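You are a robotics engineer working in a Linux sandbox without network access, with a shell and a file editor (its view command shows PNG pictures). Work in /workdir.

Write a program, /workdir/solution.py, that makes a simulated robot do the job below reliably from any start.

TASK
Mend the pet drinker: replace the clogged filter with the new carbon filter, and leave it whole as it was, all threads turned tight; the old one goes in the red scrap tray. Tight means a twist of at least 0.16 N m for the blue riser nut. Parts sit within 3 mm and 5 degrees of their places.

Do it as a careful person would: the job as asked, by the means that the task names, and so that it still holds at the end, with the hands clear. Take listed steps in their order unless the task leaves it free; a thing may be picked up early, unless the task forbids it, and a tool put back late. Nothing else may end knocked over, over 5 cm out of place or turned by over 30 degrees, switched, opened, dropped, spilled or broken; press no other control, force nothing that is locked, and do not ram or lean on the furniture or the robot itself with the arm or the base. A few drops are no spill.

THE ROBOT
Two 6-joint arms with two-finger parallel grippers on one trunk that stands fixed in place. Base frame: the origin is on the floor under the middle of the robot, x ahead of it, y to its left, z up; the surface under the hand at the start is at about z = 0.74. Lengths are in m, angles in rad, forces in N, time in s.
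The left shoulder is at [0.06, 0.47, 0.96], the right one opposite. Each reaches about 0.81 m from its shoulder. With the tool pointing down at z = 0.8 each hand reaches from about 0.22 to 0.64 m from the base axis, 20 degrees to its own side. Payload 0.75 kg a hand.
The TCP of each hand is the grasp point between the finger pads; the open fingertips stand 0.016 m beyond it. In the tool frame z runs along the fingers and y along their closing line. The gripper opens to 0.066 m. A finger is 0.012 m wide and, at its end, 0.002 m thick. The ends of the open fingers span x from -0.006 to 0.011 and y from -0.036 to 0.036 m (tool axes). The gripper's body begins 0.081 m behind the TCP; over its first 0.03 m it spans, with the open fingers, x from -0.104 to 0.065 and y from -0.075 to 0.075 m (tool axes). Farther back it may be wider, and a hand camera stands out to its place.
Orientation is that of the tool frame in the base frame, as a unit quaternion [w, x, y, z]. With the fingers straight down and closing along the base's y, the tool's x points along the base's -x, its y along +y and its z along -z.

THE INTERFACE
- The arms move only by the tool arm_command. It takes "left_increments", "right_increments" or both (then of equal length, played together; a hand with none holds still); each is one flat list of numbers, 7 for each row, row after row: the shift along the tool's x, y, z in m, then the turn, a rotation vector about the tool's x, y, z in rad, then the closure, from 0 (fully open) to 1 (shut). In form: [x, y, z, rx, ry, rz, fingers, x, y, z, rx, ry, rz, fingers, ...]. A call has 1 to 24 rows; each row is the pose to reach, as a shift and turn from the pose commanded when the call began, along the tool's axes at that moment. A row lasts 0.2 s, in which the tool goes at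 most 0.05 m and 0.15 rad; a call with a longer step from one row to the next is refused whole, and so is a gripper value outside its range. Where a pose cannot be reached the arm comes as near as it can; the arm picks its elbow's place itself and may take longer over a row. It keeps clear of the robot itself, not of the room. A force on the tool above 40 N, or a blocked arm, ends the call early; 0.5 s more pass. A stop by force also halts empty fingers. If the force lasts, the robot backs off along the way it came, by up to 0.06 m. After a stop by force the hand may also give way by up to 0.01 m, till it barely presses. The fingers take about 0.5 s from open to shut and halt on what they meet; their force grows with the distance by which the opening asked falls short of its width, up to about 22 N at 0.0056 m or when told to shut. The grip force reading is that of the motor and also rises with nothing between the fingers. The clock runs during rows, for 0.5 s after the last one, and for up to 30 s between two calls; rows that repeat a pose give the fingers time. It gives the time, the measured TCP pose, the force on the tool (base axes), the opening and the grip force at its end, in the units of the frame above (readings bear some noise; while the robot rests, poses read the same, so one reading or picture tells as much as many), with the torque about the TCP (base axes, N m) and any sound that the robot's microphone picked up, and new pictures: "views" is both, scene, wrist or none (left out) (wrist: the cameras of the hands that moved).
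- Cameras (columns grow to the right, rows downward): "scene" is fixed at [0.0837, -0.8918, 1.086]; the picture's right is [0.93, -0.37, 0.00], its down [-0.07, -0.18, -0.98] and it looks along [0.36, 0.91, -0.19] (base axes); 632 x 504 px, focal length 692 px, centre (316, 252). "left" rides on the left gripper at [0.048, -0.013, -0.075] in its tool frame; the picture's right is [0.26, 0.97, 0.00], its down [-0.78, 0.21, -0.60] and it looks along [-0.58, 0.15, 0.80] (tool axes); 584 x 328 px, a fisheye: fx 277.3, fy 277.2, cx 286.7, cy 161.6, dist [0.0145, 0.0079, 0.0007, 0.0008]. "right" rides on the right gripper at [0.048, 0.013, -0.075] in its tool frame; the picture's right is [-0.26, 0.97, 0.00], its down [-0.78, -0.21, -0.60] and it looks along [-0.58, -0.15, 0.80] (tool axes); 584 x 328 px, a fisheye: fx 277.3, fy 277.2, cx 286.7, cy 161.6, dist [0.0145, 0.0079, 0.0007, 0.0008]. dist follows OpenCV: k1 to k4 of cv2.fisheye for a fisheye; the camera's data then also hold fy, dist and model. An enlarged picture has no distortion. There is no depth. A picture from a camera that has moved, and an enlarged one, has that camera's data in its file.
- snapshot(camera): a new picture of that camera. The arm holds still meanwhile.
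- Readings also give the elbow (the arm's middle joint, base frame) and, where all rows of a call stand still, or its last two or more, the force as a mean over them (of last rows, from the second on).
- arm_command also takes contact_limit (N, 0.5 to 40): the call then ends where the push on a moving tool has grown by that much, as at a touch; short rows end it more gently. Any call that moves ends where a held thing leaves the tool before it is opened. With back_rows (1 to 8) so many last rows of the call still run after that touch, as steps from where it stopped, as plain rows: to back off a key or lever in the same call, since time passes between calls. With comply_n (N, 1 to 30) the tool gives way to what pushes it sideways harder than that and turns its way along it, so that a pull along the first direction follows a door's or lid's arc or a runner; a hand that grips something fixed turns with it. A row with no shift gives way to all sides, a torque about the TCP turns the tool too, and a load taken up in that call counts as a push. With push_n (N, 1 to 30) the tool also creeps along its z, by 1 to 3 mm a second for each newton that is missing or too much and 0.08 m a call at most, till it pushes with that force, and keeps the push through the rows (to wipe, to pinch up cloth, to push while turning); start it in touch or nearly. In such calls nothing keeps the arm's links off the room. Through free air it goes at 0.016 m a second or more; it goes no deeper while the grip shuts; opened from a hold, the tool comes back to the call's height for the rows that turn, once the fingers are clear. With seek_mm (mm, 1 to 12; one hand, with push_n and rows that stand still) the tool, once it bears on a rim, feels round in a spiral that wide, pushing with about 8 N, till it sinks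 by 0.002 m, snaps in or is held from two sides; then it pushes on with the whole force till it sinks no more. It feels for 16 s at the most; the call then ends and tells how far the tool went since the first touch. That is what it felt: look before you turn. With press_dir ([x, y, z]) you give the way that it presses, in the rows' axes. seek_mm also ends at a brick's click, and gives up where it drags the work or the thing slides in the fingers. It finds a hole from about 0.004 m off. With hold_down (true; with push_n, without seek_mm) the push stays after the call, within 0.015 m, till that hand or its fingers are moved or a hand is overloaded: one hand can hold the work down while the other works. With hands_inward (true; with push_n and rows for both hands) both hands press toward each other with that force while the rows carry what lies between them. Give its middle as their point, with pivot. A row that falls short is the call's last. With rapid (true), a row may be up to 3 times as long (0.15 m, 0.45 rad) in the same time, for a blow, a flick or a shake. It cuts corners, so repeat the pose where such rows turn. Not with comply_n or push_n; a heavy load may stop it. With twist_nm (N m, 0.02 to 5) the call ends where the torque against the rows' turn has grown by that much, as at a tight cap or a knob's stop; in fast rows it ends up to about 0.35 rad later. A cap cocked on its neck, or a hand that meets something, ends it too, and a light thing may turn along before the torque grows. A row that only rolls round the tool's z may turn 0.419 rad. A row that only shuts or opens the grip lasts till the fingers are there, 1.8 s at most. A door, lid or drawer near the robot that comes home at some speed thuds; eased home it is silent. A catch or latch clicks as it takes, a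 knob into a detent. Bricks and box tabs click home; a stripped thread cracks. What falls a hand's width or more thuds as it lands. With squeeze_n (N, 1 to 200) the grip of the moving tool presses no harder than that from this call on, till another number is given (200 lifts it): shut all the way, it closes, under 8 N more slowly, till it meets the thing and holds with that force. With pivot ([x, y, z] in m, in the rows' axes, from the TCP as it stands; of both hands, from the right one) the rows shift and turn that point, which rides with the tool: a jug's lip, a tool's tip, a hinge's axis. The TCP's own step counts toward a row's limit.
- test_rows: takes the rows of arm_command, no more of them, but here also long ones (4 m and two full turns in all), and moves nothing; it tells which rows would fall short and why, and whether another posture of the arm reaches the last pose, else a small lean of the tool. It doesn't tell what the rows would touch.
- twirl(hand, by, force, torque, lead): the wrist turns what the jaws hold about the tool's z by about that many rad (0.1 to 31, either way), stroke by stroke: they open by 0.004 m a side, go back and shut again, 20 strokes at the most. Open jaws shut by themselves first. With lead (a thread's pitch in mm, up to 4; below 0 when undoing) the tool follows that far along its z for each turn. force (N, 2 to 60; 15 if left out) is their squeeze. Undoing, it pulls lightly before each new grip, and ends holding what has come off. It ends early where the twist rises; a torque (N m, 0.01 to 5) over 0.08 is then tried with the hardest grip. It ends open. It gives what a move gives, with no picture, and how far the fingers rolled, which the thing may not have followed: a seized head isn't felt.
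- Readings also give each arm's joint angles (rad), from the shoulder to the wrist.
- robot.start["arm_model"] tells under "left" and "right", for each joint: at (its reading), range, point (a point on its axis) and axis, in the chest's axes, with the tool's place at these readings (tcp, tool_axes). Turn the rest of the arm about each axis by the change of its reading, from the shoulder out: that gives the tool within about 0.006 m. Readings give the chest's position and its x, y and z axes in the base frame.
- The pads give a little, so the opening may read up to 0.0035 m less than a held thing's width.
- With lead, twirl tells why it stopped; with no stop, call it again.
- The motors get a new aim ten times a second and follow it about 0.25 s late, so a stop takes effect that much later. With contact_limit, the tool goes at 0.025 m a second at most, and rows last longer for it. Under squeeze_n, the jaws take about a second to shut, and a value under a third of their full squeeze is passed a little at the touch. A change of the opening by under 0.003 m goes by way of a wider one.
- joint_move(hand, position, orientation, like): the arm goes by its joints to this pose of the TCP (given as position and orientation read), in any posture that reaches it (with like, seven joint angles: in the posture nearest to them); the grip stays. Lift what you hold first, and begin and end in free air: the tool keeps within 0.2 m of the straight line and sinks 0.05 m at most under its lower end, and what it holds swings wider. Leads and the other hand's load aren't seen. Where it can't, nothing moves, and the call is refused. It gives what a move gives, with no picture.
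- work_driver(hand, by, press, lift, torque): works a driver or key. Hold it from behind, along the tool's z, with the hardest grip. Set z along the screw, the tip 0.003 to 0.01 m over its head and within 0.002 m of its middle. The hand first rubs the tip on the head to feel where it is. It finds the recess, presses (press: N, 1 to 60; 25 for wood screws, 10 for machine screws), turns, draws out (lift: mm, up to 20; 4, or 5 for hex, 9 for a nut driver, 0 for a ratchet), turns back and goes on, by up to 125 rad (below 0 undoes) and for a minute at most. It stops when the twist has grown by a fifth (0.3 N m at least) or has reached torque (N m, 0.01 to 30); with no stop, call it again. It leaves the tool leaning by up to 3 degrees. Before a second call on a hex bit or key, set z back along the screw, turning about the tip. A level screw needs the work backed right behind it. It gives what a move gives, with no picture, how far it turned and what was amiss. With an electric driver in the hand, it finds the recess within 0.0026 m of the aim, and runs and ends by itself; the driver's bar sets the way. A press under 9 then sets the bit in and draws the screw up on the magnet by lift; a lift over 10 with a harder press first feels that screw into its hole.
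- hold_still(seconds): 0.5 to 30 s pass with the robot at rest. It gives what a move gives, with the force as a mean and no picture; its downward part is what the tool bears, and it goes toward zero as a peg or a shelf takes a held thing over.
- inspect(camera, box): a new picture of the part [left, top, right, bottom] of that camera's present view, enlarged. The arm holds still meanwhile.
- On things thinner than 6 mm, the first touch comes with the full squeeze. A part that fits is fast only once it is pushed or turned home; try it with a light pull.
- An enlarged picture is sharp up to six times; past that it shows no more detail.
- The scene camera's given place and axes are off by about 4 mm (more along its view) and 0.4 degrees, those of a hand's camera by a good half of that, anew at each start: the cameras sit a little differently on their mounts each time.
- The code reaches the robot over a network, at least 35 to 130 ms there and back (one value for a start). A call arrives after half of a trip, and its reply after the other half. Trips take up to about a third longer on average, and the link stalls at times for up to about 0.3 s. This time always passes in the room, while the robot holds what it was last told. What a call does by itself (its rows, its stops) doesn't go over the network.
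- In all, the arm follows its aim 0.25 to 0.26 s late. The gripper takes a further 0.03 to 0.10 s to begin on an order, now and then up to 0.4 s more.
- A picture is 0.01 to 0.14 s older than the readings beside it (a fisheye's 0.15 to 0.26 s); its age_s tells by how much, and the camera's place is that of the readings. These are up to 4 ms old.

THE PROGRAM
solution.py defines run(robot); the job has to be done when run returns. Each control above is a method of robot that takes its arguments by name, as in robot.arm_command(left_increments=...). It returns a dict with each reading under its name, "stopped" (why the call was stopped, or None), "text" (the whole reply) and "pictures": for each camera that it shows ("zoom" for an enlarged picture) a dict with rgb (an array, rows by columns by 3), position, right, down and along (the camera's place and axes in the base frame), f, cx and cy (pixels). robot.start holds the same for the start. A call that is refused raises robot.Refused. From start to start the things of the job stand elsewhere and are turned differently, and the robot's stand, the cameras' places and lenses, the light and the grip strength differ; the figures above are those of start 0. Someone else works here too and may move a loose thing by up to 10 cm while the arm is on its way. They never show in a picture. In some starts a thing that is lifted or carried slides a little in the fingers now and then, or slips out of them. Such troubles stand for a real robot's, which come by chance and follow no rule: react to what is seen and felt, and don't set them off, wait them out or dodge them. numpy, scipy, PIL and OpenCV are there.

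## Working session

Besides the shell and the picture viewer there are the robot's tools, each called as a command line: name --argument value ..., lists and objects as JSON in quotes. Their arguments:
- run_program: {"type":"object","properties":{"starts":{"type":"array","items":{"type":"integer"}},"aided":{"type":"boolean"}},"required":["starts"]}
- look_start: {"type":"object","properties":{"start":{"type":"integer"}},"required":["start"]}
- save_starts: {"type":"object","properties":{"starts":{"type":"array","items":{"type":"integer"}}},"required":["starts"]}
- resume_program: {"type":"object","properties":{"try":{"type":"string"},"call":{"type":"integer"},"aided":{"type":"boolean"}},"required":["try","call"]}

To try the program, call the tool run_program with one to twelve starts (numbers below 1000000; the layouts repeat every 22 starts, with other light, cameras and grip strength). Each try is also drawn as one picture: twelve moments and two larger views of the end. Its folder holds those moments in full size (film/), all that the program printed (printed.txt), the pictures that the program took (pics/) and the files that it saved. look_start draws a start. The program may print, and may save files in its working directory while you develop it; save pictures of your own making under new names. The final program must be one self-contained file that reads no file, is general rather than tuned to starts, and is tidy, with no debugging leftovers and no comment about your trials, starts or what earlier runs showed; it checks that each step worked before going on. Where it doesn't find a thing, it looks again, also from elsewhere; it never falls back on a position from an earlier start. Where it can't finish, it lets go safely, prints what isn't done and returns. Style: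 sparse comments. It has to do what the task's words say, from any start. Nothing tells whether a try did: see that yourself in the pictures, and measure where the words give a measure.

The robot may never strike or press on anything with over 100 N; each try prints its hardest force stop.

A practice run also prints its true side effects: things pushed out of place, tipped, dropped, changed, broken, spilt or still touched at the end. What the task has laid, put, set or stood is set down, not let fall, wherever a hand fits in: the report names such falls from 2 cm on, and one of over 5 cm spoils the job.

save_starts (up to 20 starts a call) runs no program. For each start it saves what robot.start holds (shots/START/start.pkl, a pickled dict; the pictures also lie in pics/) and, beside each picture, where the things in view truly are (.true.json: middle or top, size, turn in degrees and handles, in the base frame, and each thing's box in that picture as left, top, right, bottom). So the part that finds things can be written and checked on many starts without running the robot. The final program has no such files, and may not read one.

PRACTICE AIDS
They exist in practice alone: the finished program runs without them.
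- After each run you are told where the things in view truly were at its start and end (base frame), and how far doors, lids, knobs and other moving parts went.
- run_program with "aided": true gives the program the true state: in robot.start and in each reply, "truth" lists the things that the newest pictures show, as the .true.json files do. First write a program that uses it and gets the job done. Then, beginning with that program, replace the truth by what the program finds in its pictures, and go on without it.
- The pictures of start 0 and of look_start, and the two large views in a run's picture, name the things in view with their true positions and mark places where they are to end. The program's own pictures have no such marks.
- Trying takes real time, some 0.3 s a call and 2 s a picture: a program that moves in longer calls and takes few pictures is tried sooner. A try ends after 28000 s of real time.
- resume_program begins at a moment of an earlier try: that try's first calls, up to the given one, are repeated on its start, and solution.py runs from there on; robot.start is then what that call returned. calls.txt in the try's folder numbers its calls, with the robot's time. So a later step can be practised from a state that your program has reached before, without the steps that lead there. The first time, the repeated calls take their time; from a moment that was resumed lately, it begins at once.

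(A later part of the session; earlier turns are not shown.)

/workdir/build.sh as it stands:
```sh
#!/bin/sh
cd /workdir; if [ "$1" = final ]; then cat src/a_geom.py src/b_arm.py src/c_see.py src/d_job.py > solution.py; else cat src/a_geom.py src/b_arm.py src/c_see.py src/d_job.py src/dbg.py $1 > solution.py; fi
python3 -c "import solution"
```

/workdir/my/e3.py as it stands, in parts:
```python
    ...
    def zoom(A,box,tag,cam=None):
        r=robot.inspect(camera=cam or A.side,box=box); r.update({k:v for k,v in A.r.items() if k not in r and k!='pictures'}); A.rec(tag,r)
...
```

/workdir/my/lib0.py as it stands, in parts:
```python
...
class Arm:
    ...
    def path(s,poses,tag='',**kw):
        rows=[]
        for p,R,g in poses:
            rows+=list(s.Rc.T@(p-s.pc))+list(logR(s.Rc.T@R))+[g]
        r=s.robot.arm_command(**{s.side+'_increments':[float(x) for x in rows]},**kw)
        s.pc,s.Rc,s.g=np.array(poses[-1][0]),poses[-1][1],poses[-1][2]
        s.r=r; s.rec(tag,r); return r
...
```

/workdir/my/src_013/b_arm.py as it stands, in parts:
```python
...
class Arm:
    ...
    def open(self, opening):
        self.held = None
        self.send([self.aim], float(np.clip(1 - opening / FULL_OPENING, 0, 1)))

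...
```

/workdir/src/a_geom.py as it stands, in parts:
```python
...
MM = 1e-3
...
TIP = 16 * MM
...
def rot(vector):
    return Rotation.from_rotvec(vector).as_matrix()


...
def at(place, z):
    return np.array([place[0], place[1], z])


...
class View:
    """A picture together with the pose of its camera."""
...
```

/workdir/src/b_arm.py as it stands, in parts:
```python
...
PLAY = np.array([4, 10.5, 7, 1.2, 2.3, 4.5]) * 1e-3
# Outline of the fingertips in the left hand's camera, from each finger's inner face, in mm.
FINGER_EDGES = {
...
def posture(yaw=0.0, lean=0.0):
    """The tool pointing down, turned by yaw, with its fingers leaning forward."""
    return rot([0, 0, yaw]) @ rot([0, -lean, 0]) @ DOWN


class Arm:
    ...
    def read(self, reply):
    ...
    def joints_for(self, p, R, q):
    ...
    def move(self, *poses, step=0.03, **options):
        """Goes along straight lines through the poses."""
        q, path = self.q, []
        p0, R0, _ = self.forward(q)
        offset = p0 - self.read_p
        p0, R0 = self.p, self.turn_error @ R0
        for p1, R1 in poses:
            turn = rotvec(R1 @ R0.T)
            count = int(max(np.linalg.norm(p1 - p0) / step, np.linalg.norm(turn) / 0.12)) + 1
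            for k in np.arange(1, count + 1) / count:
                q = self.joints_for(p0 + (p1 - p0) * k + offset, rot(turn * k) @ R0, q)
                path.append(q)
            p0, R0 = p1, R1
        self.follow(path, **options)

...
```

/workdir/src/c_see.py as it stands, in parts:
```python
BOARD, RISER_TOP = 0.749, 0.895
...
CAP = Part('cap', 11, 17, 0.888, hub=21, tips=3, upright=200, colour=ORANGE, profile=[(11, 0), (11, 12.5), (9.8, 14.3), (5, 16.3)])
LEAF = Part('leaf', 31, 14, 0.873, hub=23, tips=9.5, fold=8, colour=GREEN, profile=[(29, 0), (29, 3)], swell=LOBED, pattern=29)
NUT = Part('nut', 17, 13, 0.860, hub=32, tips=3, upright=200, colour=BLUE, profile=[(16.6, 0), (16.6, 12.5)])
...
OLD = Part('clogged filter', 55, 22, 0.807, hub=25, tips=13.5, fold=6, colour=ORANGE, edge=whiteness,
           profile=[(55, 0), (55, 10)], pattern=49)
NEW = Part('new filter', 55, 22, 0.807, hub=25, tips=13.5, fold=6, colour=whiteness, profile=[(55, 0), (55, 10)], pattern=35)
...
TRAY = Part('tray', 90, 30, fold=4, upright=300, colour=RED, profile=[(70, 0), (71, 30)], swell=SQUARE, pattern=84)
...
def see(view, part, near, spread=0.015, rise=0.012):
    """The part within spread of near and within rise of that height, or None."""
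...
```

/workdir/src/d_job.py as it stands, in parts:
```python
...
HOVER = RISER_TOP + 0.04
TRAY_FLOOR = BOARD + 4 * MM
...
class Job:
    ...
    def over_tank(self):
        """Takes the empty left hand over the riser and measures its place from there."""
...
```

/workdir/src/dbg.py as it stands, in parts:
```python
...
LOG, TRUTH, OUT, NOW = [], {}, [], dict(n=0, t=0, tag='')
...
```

View /workdir/my/z.png

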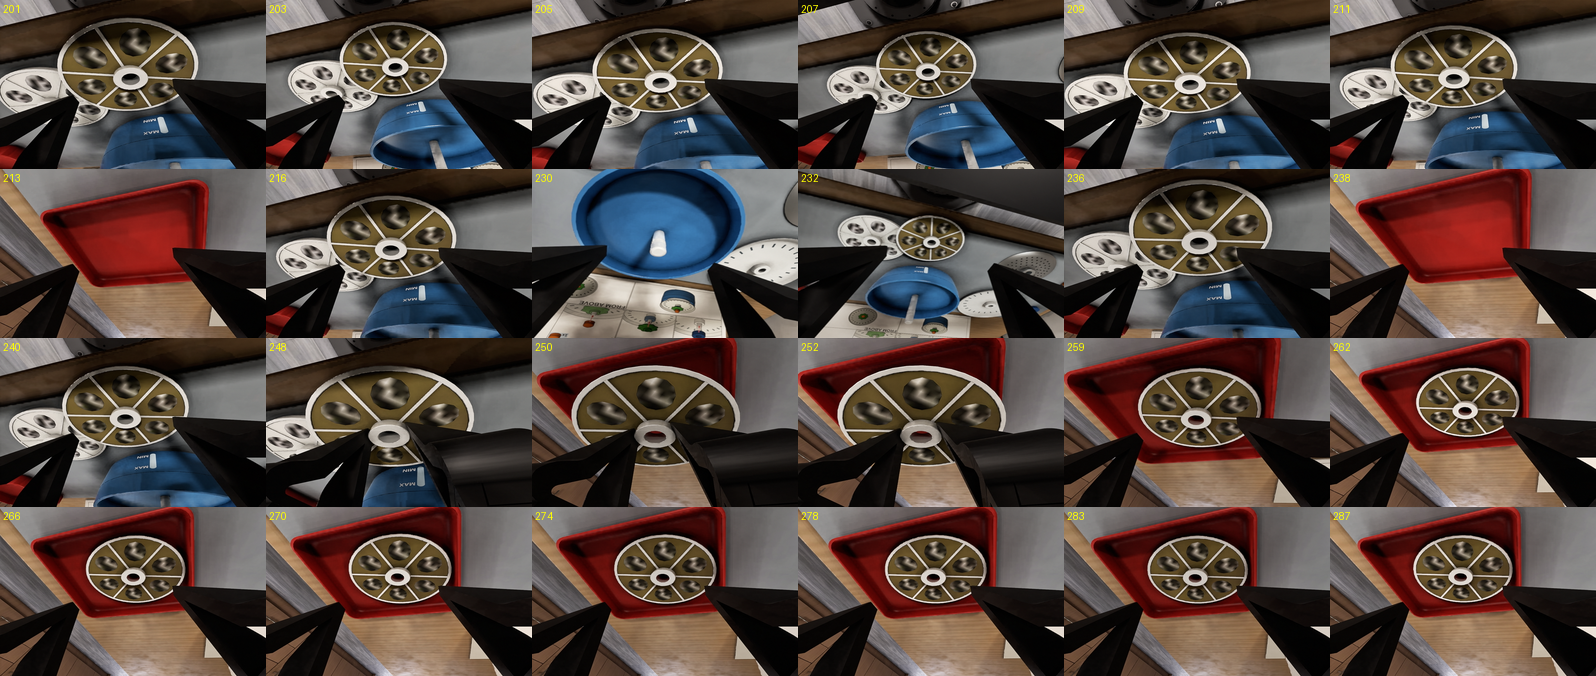

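```bash
cd /workdir && export OMP_NUM_THREADS=1 && cat > my/redo.py <<'EOF'
import sys,json,glob
for f in ('a_geom','b_arm','c_see','d_job'): exec(compile(open('/workdir/src/%s.py'%f).read(),f,'exec'))
from PIL import Image
np.set_printoptions(precision=1,suppress=True)
def load(r,n):
    d=json.load(open('runs/%s/pics/%03d_zoom.json'%(r,n))); d['rgb']=np.array(Image.open('runs/%s/pics/%03d_zoom.png'%(r,n)).convert('RGB')); return View(d)
def show(n,v,part,near,spread,rise):
    f=see(v,part,near,spread,rise)
    print(n,'cam',v.t*1e3,part.name,f and (f.p*1e3,np.degrees(f.axis[:2]),'tilt %.1f sup %.2f'%(f.tilt,f.support)))
if __name__=='__main__':
    r='034_start66042'
    ns=[int(f.split('/')[-1][:3]) for f in sorted(glob.glob('runs/%s/pics/*zoom.png'%r))]
    print(ns)
    for n in ns[3:10]: show(n,load(r,n),NEW,[.3,-.049,BOARD],.06,.04)
    for n in [x for x in ns if 190<x<=211]+[216,232,236,240]: show(n,load(r,n),OLD,[.27,.06,BOARD],.06,.04)
    for n in 213,238,262,266: show(n,load(r,n),TRAY,[.475,-.258,BOARD],.05,.04)
    for n in 259,262,266,270,287: show(n,load(r,n),OLD,[.475,-.25,TRAY_FLOOR],.05,.04)
EOF
python3 my/redo.py; tail -n 75 runs/034_start66042/calls.txt | awk '{printf "%s:%s:%s ", $1,$2,substr($4,1,3)}'
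```

```text
[5, 6, 9, 13, 15, 18, 19, 21, 25, 37, 44, 47, 56, 63, 66, 76, 87, 95, 103, 110, 116, 123, 132, 139, 141, 149, 159, 162, 171, 179, 181, 193, 195, 197, 201, 203, 205, 207, 209, 211, 213, 216, 230, 232, 236, 238, 240, 248, 250, 252, 259, 262, 266, 270, 274, 278, 283, 287]
13 cam [ 245.6 -114.5 1019.3] new filter (array([287.3, -48.8, 751. ]), array([ 3.8, -0.5]), 'tilt 3.8 sup 1.00')
15 cam [ 345.  -232.5 1020. ] new filter None
18 cam [245.8 -96.4 882.5] new filter (array([300.8, -53.7, 749.4]), array([ 2.3, -1.1]), 'tilt 2.6 sup 0.96')
19 cam [245.8 -96.4 882.5] new filter (array([300.8, -53.8, 749.3]), array([ 2.4, -1.1]), 'tilt 2.6 sup 0.95')
21 cam [ 265.7 -103.1  886.4] new filter (array([301.1, -52.8, 750.4]), array([ 2.2, -1.2]), 'tilt 2.5 sup 0.94')
25 cam [ 380.8   35.6 1001.7] new filter None
37 cam [270.3 364.2 879.8] new filter None
193 cam [ 381.    39.8 1008.3] clogged filter None
195 cam [ 186.4   61.  1020. ] clogged filter (array([276.4,  39. , 757.1]), array([-2.4,  2.7]), 'tilt 3.6 sup 0.84')
197 cam [ 193.4   39.3 1022.4] clogged filter (array([277.8,  39.4, 757.8]), array([-2.4,  4.7]), 'tilt 5.3 sup 0.84')
201 cam [230.8  42.1 892.3] clogged filter (array([267.2,  30.9, 757.3]), array([1.8, 4.2]), 'tilt 4.6 sup 0.79')
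203 cam [232.8  42.4 939.7] clogged filter None
205 cam [224.7  43.1 898.9] clogged filter (array([266.9,  30.7, 756.9]), array([2.2, 3.9]), 'tilt 4.5 sup 0.80')
207 cam [222.8  44.  945.7] clogged filter (array([263.8,  31.9, 756.9]), array([2.4, 4.1]), 'tilt 4.8 sup 0.82')
209 cam [222.3  44.5 900.9] clogged filter None
211 cam [226.8  57.7 904. ] clogged filter None
216 cam [225.2  59.4 898.9] clogged filter (array([266. ,  31.4, 756.6]), array([2.1, 4.4]), 'tilt 4.9 sup 0.80')
232 cam [ 193.4   27.4 1019.6] clogged filter (array([278.3,  42.3, 757.4]), array([-3.7,  3.9]), 'tilt 5.3 sup 0.88')
236 cam [233.3  52.7 893.4] clogged filter None
240 cam [223.   60.7 901.9] clogged filter (array([265.7,  33.9, 756.4]), array([2.3, 4.2]), 'tilt 4.8 sup 0.78')
213 cam [ 417.3 -234.7  934.2] tray (array([ 468.3, -257.2,  749.5]), array([ 0.3, -0.1]), 'tilt 0.3 sup 0.79')
238 cam [ 428.7 -229.6  932.7] tray (array([ 468.4, -256.9,  749.1]), array([ 0.2, -0.1]), 'tilt 0.3 sup 0.85')
262 cam [ 427.3 -227.9  935.3] tray (array([ 468.2, -256.9,  749. ]), array([ 0.2, -0.1]), 'tilt 0.3 sup 0.83')
266 cam [ 427.8 -226.1  943.4] tray (array([ 467.7, -256.5,  748.9]), array([ 0.2, -0.1]), 'tilt 0.2 sup 0.86')
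259 cam [ 425.8 -228.7  902. ] clogged filter (array([ 468.7, -247.3,  753.6]), array([ 1.2, -2.6]), 'tilt 2.9 sup 0.92')
262 cam [ 427.3 -227.9  935.3] clogged filter (array([ 467.9, -245.7,  751.9]), array([ 1.4, -2.6]), 'tilt 3.0 sup 0.95')
266 cam [ 427.8 -226.1  943.4] clogged filter (array([ 467.3, -245.3,  751.6]), array([ 1.7, -2.9]), 'tilt 3.3 sup 0.95')
270 cam [ 429.3 -225.6  937.4] clogged filter (array([ 467.7, -245.7,  751.8]), array([ 1.5, -2.6]), 'tilt 2.9 sup 0.97')
287 cam [ 427.8 -223.8  943.1] clogged filter (array([ 467.3, -245.4,  751.4]), array([ 1.7, -2.4]), 'tilt 2.9 sup 0.98')
177:313.3:arm 178:313.5:ins 179:318.1:arm 180:318.2:ins 181:322.7:arm 182:322.8:ins 183:324.5:arm 184:325.8:arm 185:326.8:arm 186:328.0:arm 187:329.0:arm 188:330.0:arm 189:331.6:arm 190:333.0:arm 191:334.0:arm 192:335.8:arm 193:341.3:arm 194:346.0:arm 195:346.1:ins 196:349.3:arm 197:349.4:ins 198:354.4:arm 199:359.6:arm 200:359.7:ins 201:364.2:arm 202:364.3:ins 203:368.9:arm 204:369.0:ins 205:370.9:arm 206:372.1:arm 207:373.1:arm 208:374.2:arm 209:375.2:arm 210:376.6:arm 211:376.7:ins 212:381.9:arm 213:382.0:ins 214:384.0:arm 215:384.1:ins 216:385.6:arm 217:387.0:arm 218:388.0:arm 219:389.1:arm 220:390.5:arm 221:391.5:arm 222:391.6:ins 223:393.7:arm 224:393.8:ins 225:394.8:arm 226:396.6:arm 227:398.6:arm 228:398.8:ins 229:400.0:arm 230:401.6:arm 231:403.8:arm 232:403.9:ins 233:405.0:arm 234:406.6:arm 235:408.6:arm 236:408.8:ins 237:409.8:arm 238:411.6:arm 239:413.6:arm 240:413.7:ins 241:414.7:arm 242:416.5:arm 243:418.5:arm 244:418.6:ins 245:419.8:arm 246:421.7:arm 247:423.7:arm 248:423.8:ins 249:424.8:arm 250:426.4:arm 251:429.7:arm 
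```

```bash
cd /workdir && export OMP_NUM_THREADS=1 && python3 - <<'EOF'
p='src/b_arm.py'; s=open(p).read()
old='''                q = self.joints_for(p0 + (p1 - p0) * k + offset, rot(turn * k) @ R0, q)
                path.append(q)
            p0, R0 = p1, R1
'''
new='''                before, q = q, self.joints_for(p0 + (p1 - p0) * k + offset, rot(turn * k) @ R0, q)
                path += list(np.linspace(before, q, int(abs(q[2] - before[2]) / ELBOW_STEP) + 2)[1:])
            p0, R0 = p1, R1
'''
assert old in s; s=s.replace(old,new)
s=s.replace("# Outline of the fingertips in","ELBOW_STEP = 0.05  # An elbow that bends faster lets the hand dip.\n# Outline of the fingertips in")
open(p,'w').write(s)
EOF
cat > my/dip.py <<'EOF'
def trials(self, part):
    global ELBOW_STEP
    arm = self.left
    self.over_tank()
    for mode, cs in (0.05, (16, 11, 7)), (9, (24, 20, 16, 12, 9, 6)), (0.05, (4,)):
        for c in cs:
            ELBOW_STEP = 0.05
            was = np.array(TRUTH['white drinking dish']['centre'])
            p = at(self.tank, RISER_TOP + TIP + c * MM)
            arm.move((at(p, max(p[2], HOVER)), posture()))
            q2 = arm.q[2]
            ELBOW_STEP = mode
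            d = np.array([41, 210, 0]) / 214 * 0.0267
            arm.move((arm.p, posture()), (p + d, posture()), (p + 2 * d, posture()), step=0.035, touching=True)
            end = arm.p[2] - p[2]
            ELBOW_STEP = 0.05
            arm.move((at(arm.p, 0.945), posture()))
            arm.move((at(self.tank, 0.94), posture()))
            self.over_tank()
            moved = np.linalg.norm(np.array(TRUTH['white drinking dish']['centre']) - was) * 1e3
            print('%s c%d q%.2f end%+.0f moved %.0f' % ('slow' if mode < 1 else 'FAST', c, q2, end * 1e3, moved), end=' | ')
            if moved > 1.5: break
_init = Job.__init__
def init(self, robot):
    _init(self, robot)
    self.to_do = [(self.remove, CAP), (self.remove, LEAF), (self.trials, NUT)]
Job.trials = trials
Job.__init__ = init
EOF
./build.sh my/dip.py
```

```text
(no output)
```

run_program --starts '[66041,66035,66013,52005,66042,66039]' --aided true

```text
start 66041: the program ran to its end; ended at 265 s after 140 calls; force stops 0; side effects: none; picture: runs/035_start66041/film.png
truly, at the start (base frame, m): carbon filter middle [0.366, 0.062, 0.76], turned 112.0 degrees; white drinking dish middle [0.53, 0.152, 0.851], turned -90.0 degrees; green leaf spout middle [0.53, 0.152, 0.88], turned -90.0 degrees; blue riser nut middle [0.53, 0.152, 0.866], turned -90.0 degrees; orange spout cap middle [0.53, 0.152, 0.896], turned -90.0 degrees; drinker scrap top [0.575, -0.158, 0.753], turned -90.0 degrees; fridge door middle [0.361, 0.976, 1.262], turned to 0.0 degrees (shut 0.0, open 112.0); red scrap tray middle [0.575, -0.158, 0.764], turned -90.0 degrees; pet drinker tank middle [0.53, 0.152, 0.822], turned -90.0 degrees; grey drinker board middle [0.5, 0.152, 0.744],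 turned -90.0 degrees
truly, at the end (base frame, m): carbon filter middle [0.366, 0.062, 0.76], turned 112.0 degrees; white drinking dish middle [0.53, 0.152, 0.851], turned -90.0 degrees; green leaf spout middle [0.497, 0.501, 0.756], turned -89.0 degrees; blue riser nut middle [0.53, 0.152, 0.866], turned -90.0 degrees; orange spout cap middle [0.423, 0.484, 0.757], turned -89.0 degrees; drinker scrap top [0.575, -0.158, 0.753], turned -90.0 degrees; pet drinker tank middle [0.53, 0.152, 0.822], turned -90.0 degrees; grey drinker board middle [0.5, 0.152, 0.744], turned -90.0 degrees; red scrap tray middle [0.575, -0.158, 0.764], turned -90.0 degrees
truly, parts that move: fridge door turns from 0 (shut) to 112 (open) degrees: 0 at the start, 0 to 0 on the way, 0 at the end
slow c16 q0.42 end-0 moved 0 | slow c11 q0.45 end+2 moved 0 | slow c7 q0.36 end-8 moved 0 | FAST c24 q0.40 end-10 moved 0 | FAST c20 q0.39 end-2 moved 0 | FAST c16 q0.38 end-6 moved 0 | FAST c12 q0.41 end-9 moved 0 | FAST c9 q0.36 end-13 moved 0 | FAST c6 q0.44 end+3 moved 0 | slow c4 q0.38 end-1 moved 0 | The drinker is mended.

start 66035: the program ran to its end; ended at 236 s after 133 calls; force stops 0; side effects: none; picture: runs/035_start66035/film.png
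truly, at the start (base frame, m): carbon filter middle [0.384, 0.005, 0.76], turned -95.0 degrees; white drinking dish middle [0.53, 0.152, 0.851], turned -90.0 degrees; green leaf spout middle [0.53, 0.152, 0.88], turned -90.0 degrees; orange spout cap middle [0.53, 0.152, 0.896], turned -90.0 degrees; drinker scrap top [0.575, -0.158, 0.753], turned -90.0 degrees; red scrap tray middle [0.575, -0.158, 0.764], turned -90.0 degrees; pet drinker tank middle [0.53, 0.152, 0.822], turned -90.0 degrees; grey drinker board middle [0.5, 0.152, 0.744], turned -90.0 degrees
truly, at the end (base frame, m): carbon filter middle [0.392, 0.084, 0.76], turned -94.0 degrees; white drinking dish middle [0.53, 0.152, 0.851], turned -90.0 degrees; green leaf spout middle [0.496, 0.499, 0.756], turned -88.0 degrees; blue riser nut middle [0.53, 0.152, 0.866], turned -90.0 degrees; orange spout cap middle [0.419, 0.481, 0.757], turned -88.0 degrees; drinker scrap top [0.575, -0.158, 0.753], turned -90.0 degrees; pet drinker tank middle [0.53, 0.152, 0.822], turned -90.0 degrees; grey drinker board middle [0.5, 0.152, 0.744], turned -90.0 degrees; red scrap tray middle [0.575, -0.158, 0.764], turned -90.0 degrees
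slow c16 q0.52 end-1 moved 0 | slow c11 q0.52 end-3 moved 0 | slow c7 q0.50 end+0 moved 0 | FAST c24 q0.47 end-2 moved 0 | FAST c20 q0.49 end-1 moved 0 | FAST c16 q0.49 end-8 moved 0 | FAST c12 q0.47 end-4 moved 0 | FAST c9 q0.52 end-0 moved 0 | FAST c6 q0.49 end-3 moved 0 | slow c4 q0.48 end-3 moved 0 | The drinker is mended.

start 66013: the program ran to its end; ended at 239 s after 133 calls; force stops 0; side effects: none; picture: runs/035_start66013/film.png
truly, at the start (base frame, m): carbon filter middle [0.384, 0.005, 0.76], turned -95.0 degrees; steel hair sieve middle [0.53, 0.152, 0.832], turned -90.0 degrees; white drinking dish middle [0.53, 0.152, 0.851], turned -90.0 degrees; green leaf spout middle [0.53, 0.152, 0.88], turned -90.0 degrees; blue riser nut middle [0.53, 0.152, 0.866], turned -90.0 degrees; orange spout cap middle [0.53, 0.152, 0.896], turned -90.0 degrees; clogged filter middle [0.53, 0.152, 0.818], turned -90.0 degrees; drinker scrap top [0.575, -0.158, 0.753], turned -90.0 degrees; fridge door middle [0.361, 0.976, 1.262], turned to -0.0 degrees (shut 0.0, open 112.0); red scrap tray middle [0.575, -0.158, 0.764], turned -90.0 degrees; pet drinker tank middle [0.53, 0.152, 0.822], turned -90.0 degrees; grey drinker board middle [0.5, 0.152, 0.744], turned -90.0 degrees
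truly, at the end (base frame, m): carbon filter middle [0.384, 0.005, 0.76], turned -95.0 degrees; steel hair sieve middle [0.53, 0.152, 0.832], turned -90.0 degrees; white drinking dish middle [0.53, 0.152, 0.851], turned -90.0 degrees; green leaf spout middle [0.494, 0.499, 0.756], turned -89.0 degrees; blue riser nut middle [0.53, 0.152, 0.866], turned -90.0 degrees; orange spout cap middle [0.42, 0.482, 0.757], turned -88.0 degrees; clogged filter middle [0.53, 0.152, 0.818], turned -90.0 degrees; drinker scrap top [0.575, -0.158, 0.753], turned -90.0 degrees; pet drinker tank middle [0.53, 0.152, 0.822], turned -90.0 degrees; grey drinker board middle [0.5, 0.152, 0.744], turned -90.0 degrees; red scrap tray middle [0.575, -0.158, 0.764], turned -90.0 degrees
truly, parts that move: fridge door turns from 0 (shut) to 112 (open) degrees: -0 at the start, -0 to -0 on the way, -0 at the end
slow c16 q0.47 end-4 moved 0 | slow c11 q0.49 end-4 moved 0 | slow c7 q0.50 end-1 moved 0 | FAST c24 q0.47 end-2 moved 0 | FAST c20 q0.51 end+1 moved 0 | FAST c16 q0.48 end-6 moved 0 | FAST c12 q0.51 end-2 moved 0 | FAST c9 q0.49 end-4 moved 0 | FAST c6 q0.49 end+1 moved 0 | slow c4 q0.50 end+1 moved 0 | The drinker is mended.

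start 52005: the program ran to its end; ended at 245 s after 135 calls; force stops 0; side effects: none; picture: runs/035_start52005/film.png
truly, at the start (base frame, m): carbon filter middle [0.366, 0.062, 0.76], turned 112.0 degrees; steel hair sieve middle [0.53, 0.152, 0.832], turned -90.0 degrees; white drinking dish middle [0.53, 0.152, 0.851], turned -90.0 degrees; green leaf spout middle [0.53, 0.152, 0.88], turned -90.0 degrees; orange spout cap middle [0.53, 0.152, 0.896], turned -90.0 degrees; clogged filter middle [0.53, 0.152, 0.818], turned -90.0 degrees; drinker scrap top [0.575, -0.158, 0.753], turned -90.0 degrees; pet drinker tank middle [0.53, 0.152, 0.822], turned -90.0 degrees; grey drinker board middle [0.5, 0.152, 0.744], turned -90.0 degrees; red scrap tray middle [0.575, -0.158, 0.764], turned -90.0 degrees
truly, at the end (base frame, m): carbon filter middle [0.366, 0.062, 0.76], turned 112.0 degrees; steel hair sieve middle [0.53, 0.151, 0.832], turned -90.0 degrees; white drinking dish middle [0.53, 0.151, 0.851], turned -90.0 degrees; green leaf spout middle [0.494, 0.501, 0.756], turned -90.0 degrees; blue riser nut middle [0.53, 0.151, 0.866], turned -90.0 degrees; orange spout cap middle [0.422, 0.484, 0.757], turned -89.0 degrees; clogged filter middle [0.53, 0.151, 0.818], turned -90.0 degrees; drinker scrap top [0.575, -0.158, 0.753], turned -90.0 degrees; pet drinker tank middle [0.53, 0.151, 0.822], turned -90.0 degrees; grey drinker board middle [0.5, 0.152, 0.744], turned -90.0 degrees; red scrap tray middle [0.575, -0.158, 0.764], turned -90.0 degrees
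slow c16 q0.40 end-3 moved 0 | slow c11 q0.46 end-4 moved 0 | slow c7 q0.42 end-8 moved 0 | FAST c24 q0.43 end-13 moved 0 | FAST c20 q0.41 end-11 moved 0 | FAST c16 q0.41 end-6 moved 0 | FAST c12 q0.39 end-5 moved 0 | FAST c9 q0.42 end-7 moved 0 | FAST c6 q0.41 end-12 moved 1 | slow c4 q0.41 end-3 moved 0 | The drinker is mended.

start 66042: the program ran to its end; ended at 209 s after 118 calls; force stops 0; side effects: none; picture: runs/035_start66042/film.png
truly, at the start (base frame, m): carbon filter middle [0.3, -0.049, 0.76], turned 85.0 degrees; steel hair sieve middle [0.43, 0.052, 0.832], turned -90.0 degrees; white drinking dish middle [0.43, 0.052, 0.851], turned -90.0 degrees; green leaf spout middle [0.43, 0.052, 0.88], turned -90.0 degrees; blue riser nut middle [0.43, 0.052, 0.866], turned -90.0 degrees; orange spout cap middle [0.43, 0.052, 0.896], turned -90.0 degrees; drinker scrap top [0.475, -0.258, 0.753], turned -90.0 degrees; pet drinker tank middle [0.43, 0.052, 0.822], turned -90.0 degrees; red scrap tray middle [0.475, -0.258, 0.764], turned -90.0 degrees; grey drinker board middle [0.4, 0.052, 0.744], turned -90.0 degrees; pet drinker leaflet middle [0.69, 0.052, 0.873], turned -90.0 degrees
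truly, at the end (base frame, m): carbon filter middle [0.3, -0.049, 0.76], turned 84.0 degrees; steel hair sieve middle [0.43, 0.052, 0.832], turned -90.0 degrees; white drinking dish middle [0.43, 0.052, 0.851], turned -90.0 degrees; green leaf spout middle [0.398, 0.397, 0.756], turned -89.0 degrees; blue riser nut middle [0.43, 0.052, 0.866], turned -90.0 degrees; orange spout cap middle [0.322, 0.383, 0.757], turned -88.0 degrees; drinker scrap top [0.475, -0.258, 0.753], turned -90.0 degrees; red scrap tray middle [0.475, -0.258, 0.764], turned -90.0 degrees; pet drinker tank middle [0.43, 0.052, 0.822], turned -90.0 degrees
slow c16 q0.66 end+1 moved 0 | slow c11 q0.64 end-4 moved 0 | slow c7 q0.68 end-1 moved 0 | FAST c24 q0.67 end+0 moved 0 | FAST c20 q0.65 end-2 moved 0 | FAST c16 q0.66 end-3 moved 0 | FAST c12 q0.66 end-2 moved 0 | FAST c9 q0.67 end+2 moved 0 | FAST c6 q0.65 end-1 moved 0 | slow c4 q0.65 end-3 moved 0 | The drinker is mended.

start 66039: the program ran to its end; ended at 207 s after 117 calls; force stops 0; side effects: none; picture: runs/035_start66039/film.png
truly, at the start (base frame, m): carbon filter middle [0.353, -0.102, 0.76], turned 69.0 degrees; steel hair sieve middle [0.48, 0.102, 0.832], turned -90.0 degrees; white drinking dish middle [0.48, 0.102, 0.851], turned -90.0 degrees; green leaf spout middle [0.48, 0.102, 0.88], turned -90.0 degrees; blue riser nut middle [0.48, 0.102, 0.866], turned -90.0 degrees; orange spout cap middle [0.48, 0.102, 0.896], turned -90.0 degrees; drinker scrap top [0.525, -0.208, 0.753], turned -90.0 degrees; red scrap tray middle [0.525, -0.208, 0.764], turned -90.0 degrees; pet drinker tank middle [0.48, 0.102, 0.822], turned -90.0 degrees; grey drinker board middle [0.45, 0.102, 0.744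], turned -90.0 degrees
truly, at the end (base frame, m): carbon filter middle [0.39, -0.062, 0.76], turned 66.0 degrees; steel hair sieve middle [0.48, 0.102, 0.832], turned -90.0 degrees; white drinking dish middle [0.48, 0.102, 0.851], turned -90.0 degrees; green leaf spout middle [0.444, 0.45, 0.756], turned -90.0 degrees; blue riser nut middle [0.48, 0.102, 0.866], turned -90.0 degrees; orange spout cap middle [0.372, 0.437, 0.757], turned -84.0 degrees; drinker scrap top [0.525, -0.208, 0.753], turned -90.0 degrees; red scrap tray middle [0.525, -0.208, 0.764], turned -90.0 degrees; pet drinker tank middle [0.48, 0.102, 0.822], turned -90.0 degrees; grey drinker board middle [0.45, 0.102, 0.744], turned -90.0 degrees
slow c16 q0.56 end-2 moved 0 | slow c11 q0.58 end+2 moved 0 | slow c7 q0.57 end-1 moved 0 | FAST c24 q0.55 end-4 moved 0 | FAST c20 q0.55 end-7 moved 0 | FAST c16 q0.58 end-3 moved 0 | FAST c12 q0.59 end-4 moved 0 | FAST c9 q0.59 end-7 moved 0 | FAST c6 q0.57 end-2 moved 0 | slow c4 q0.57 end-7 moved 0 | The drinker is mended.
```

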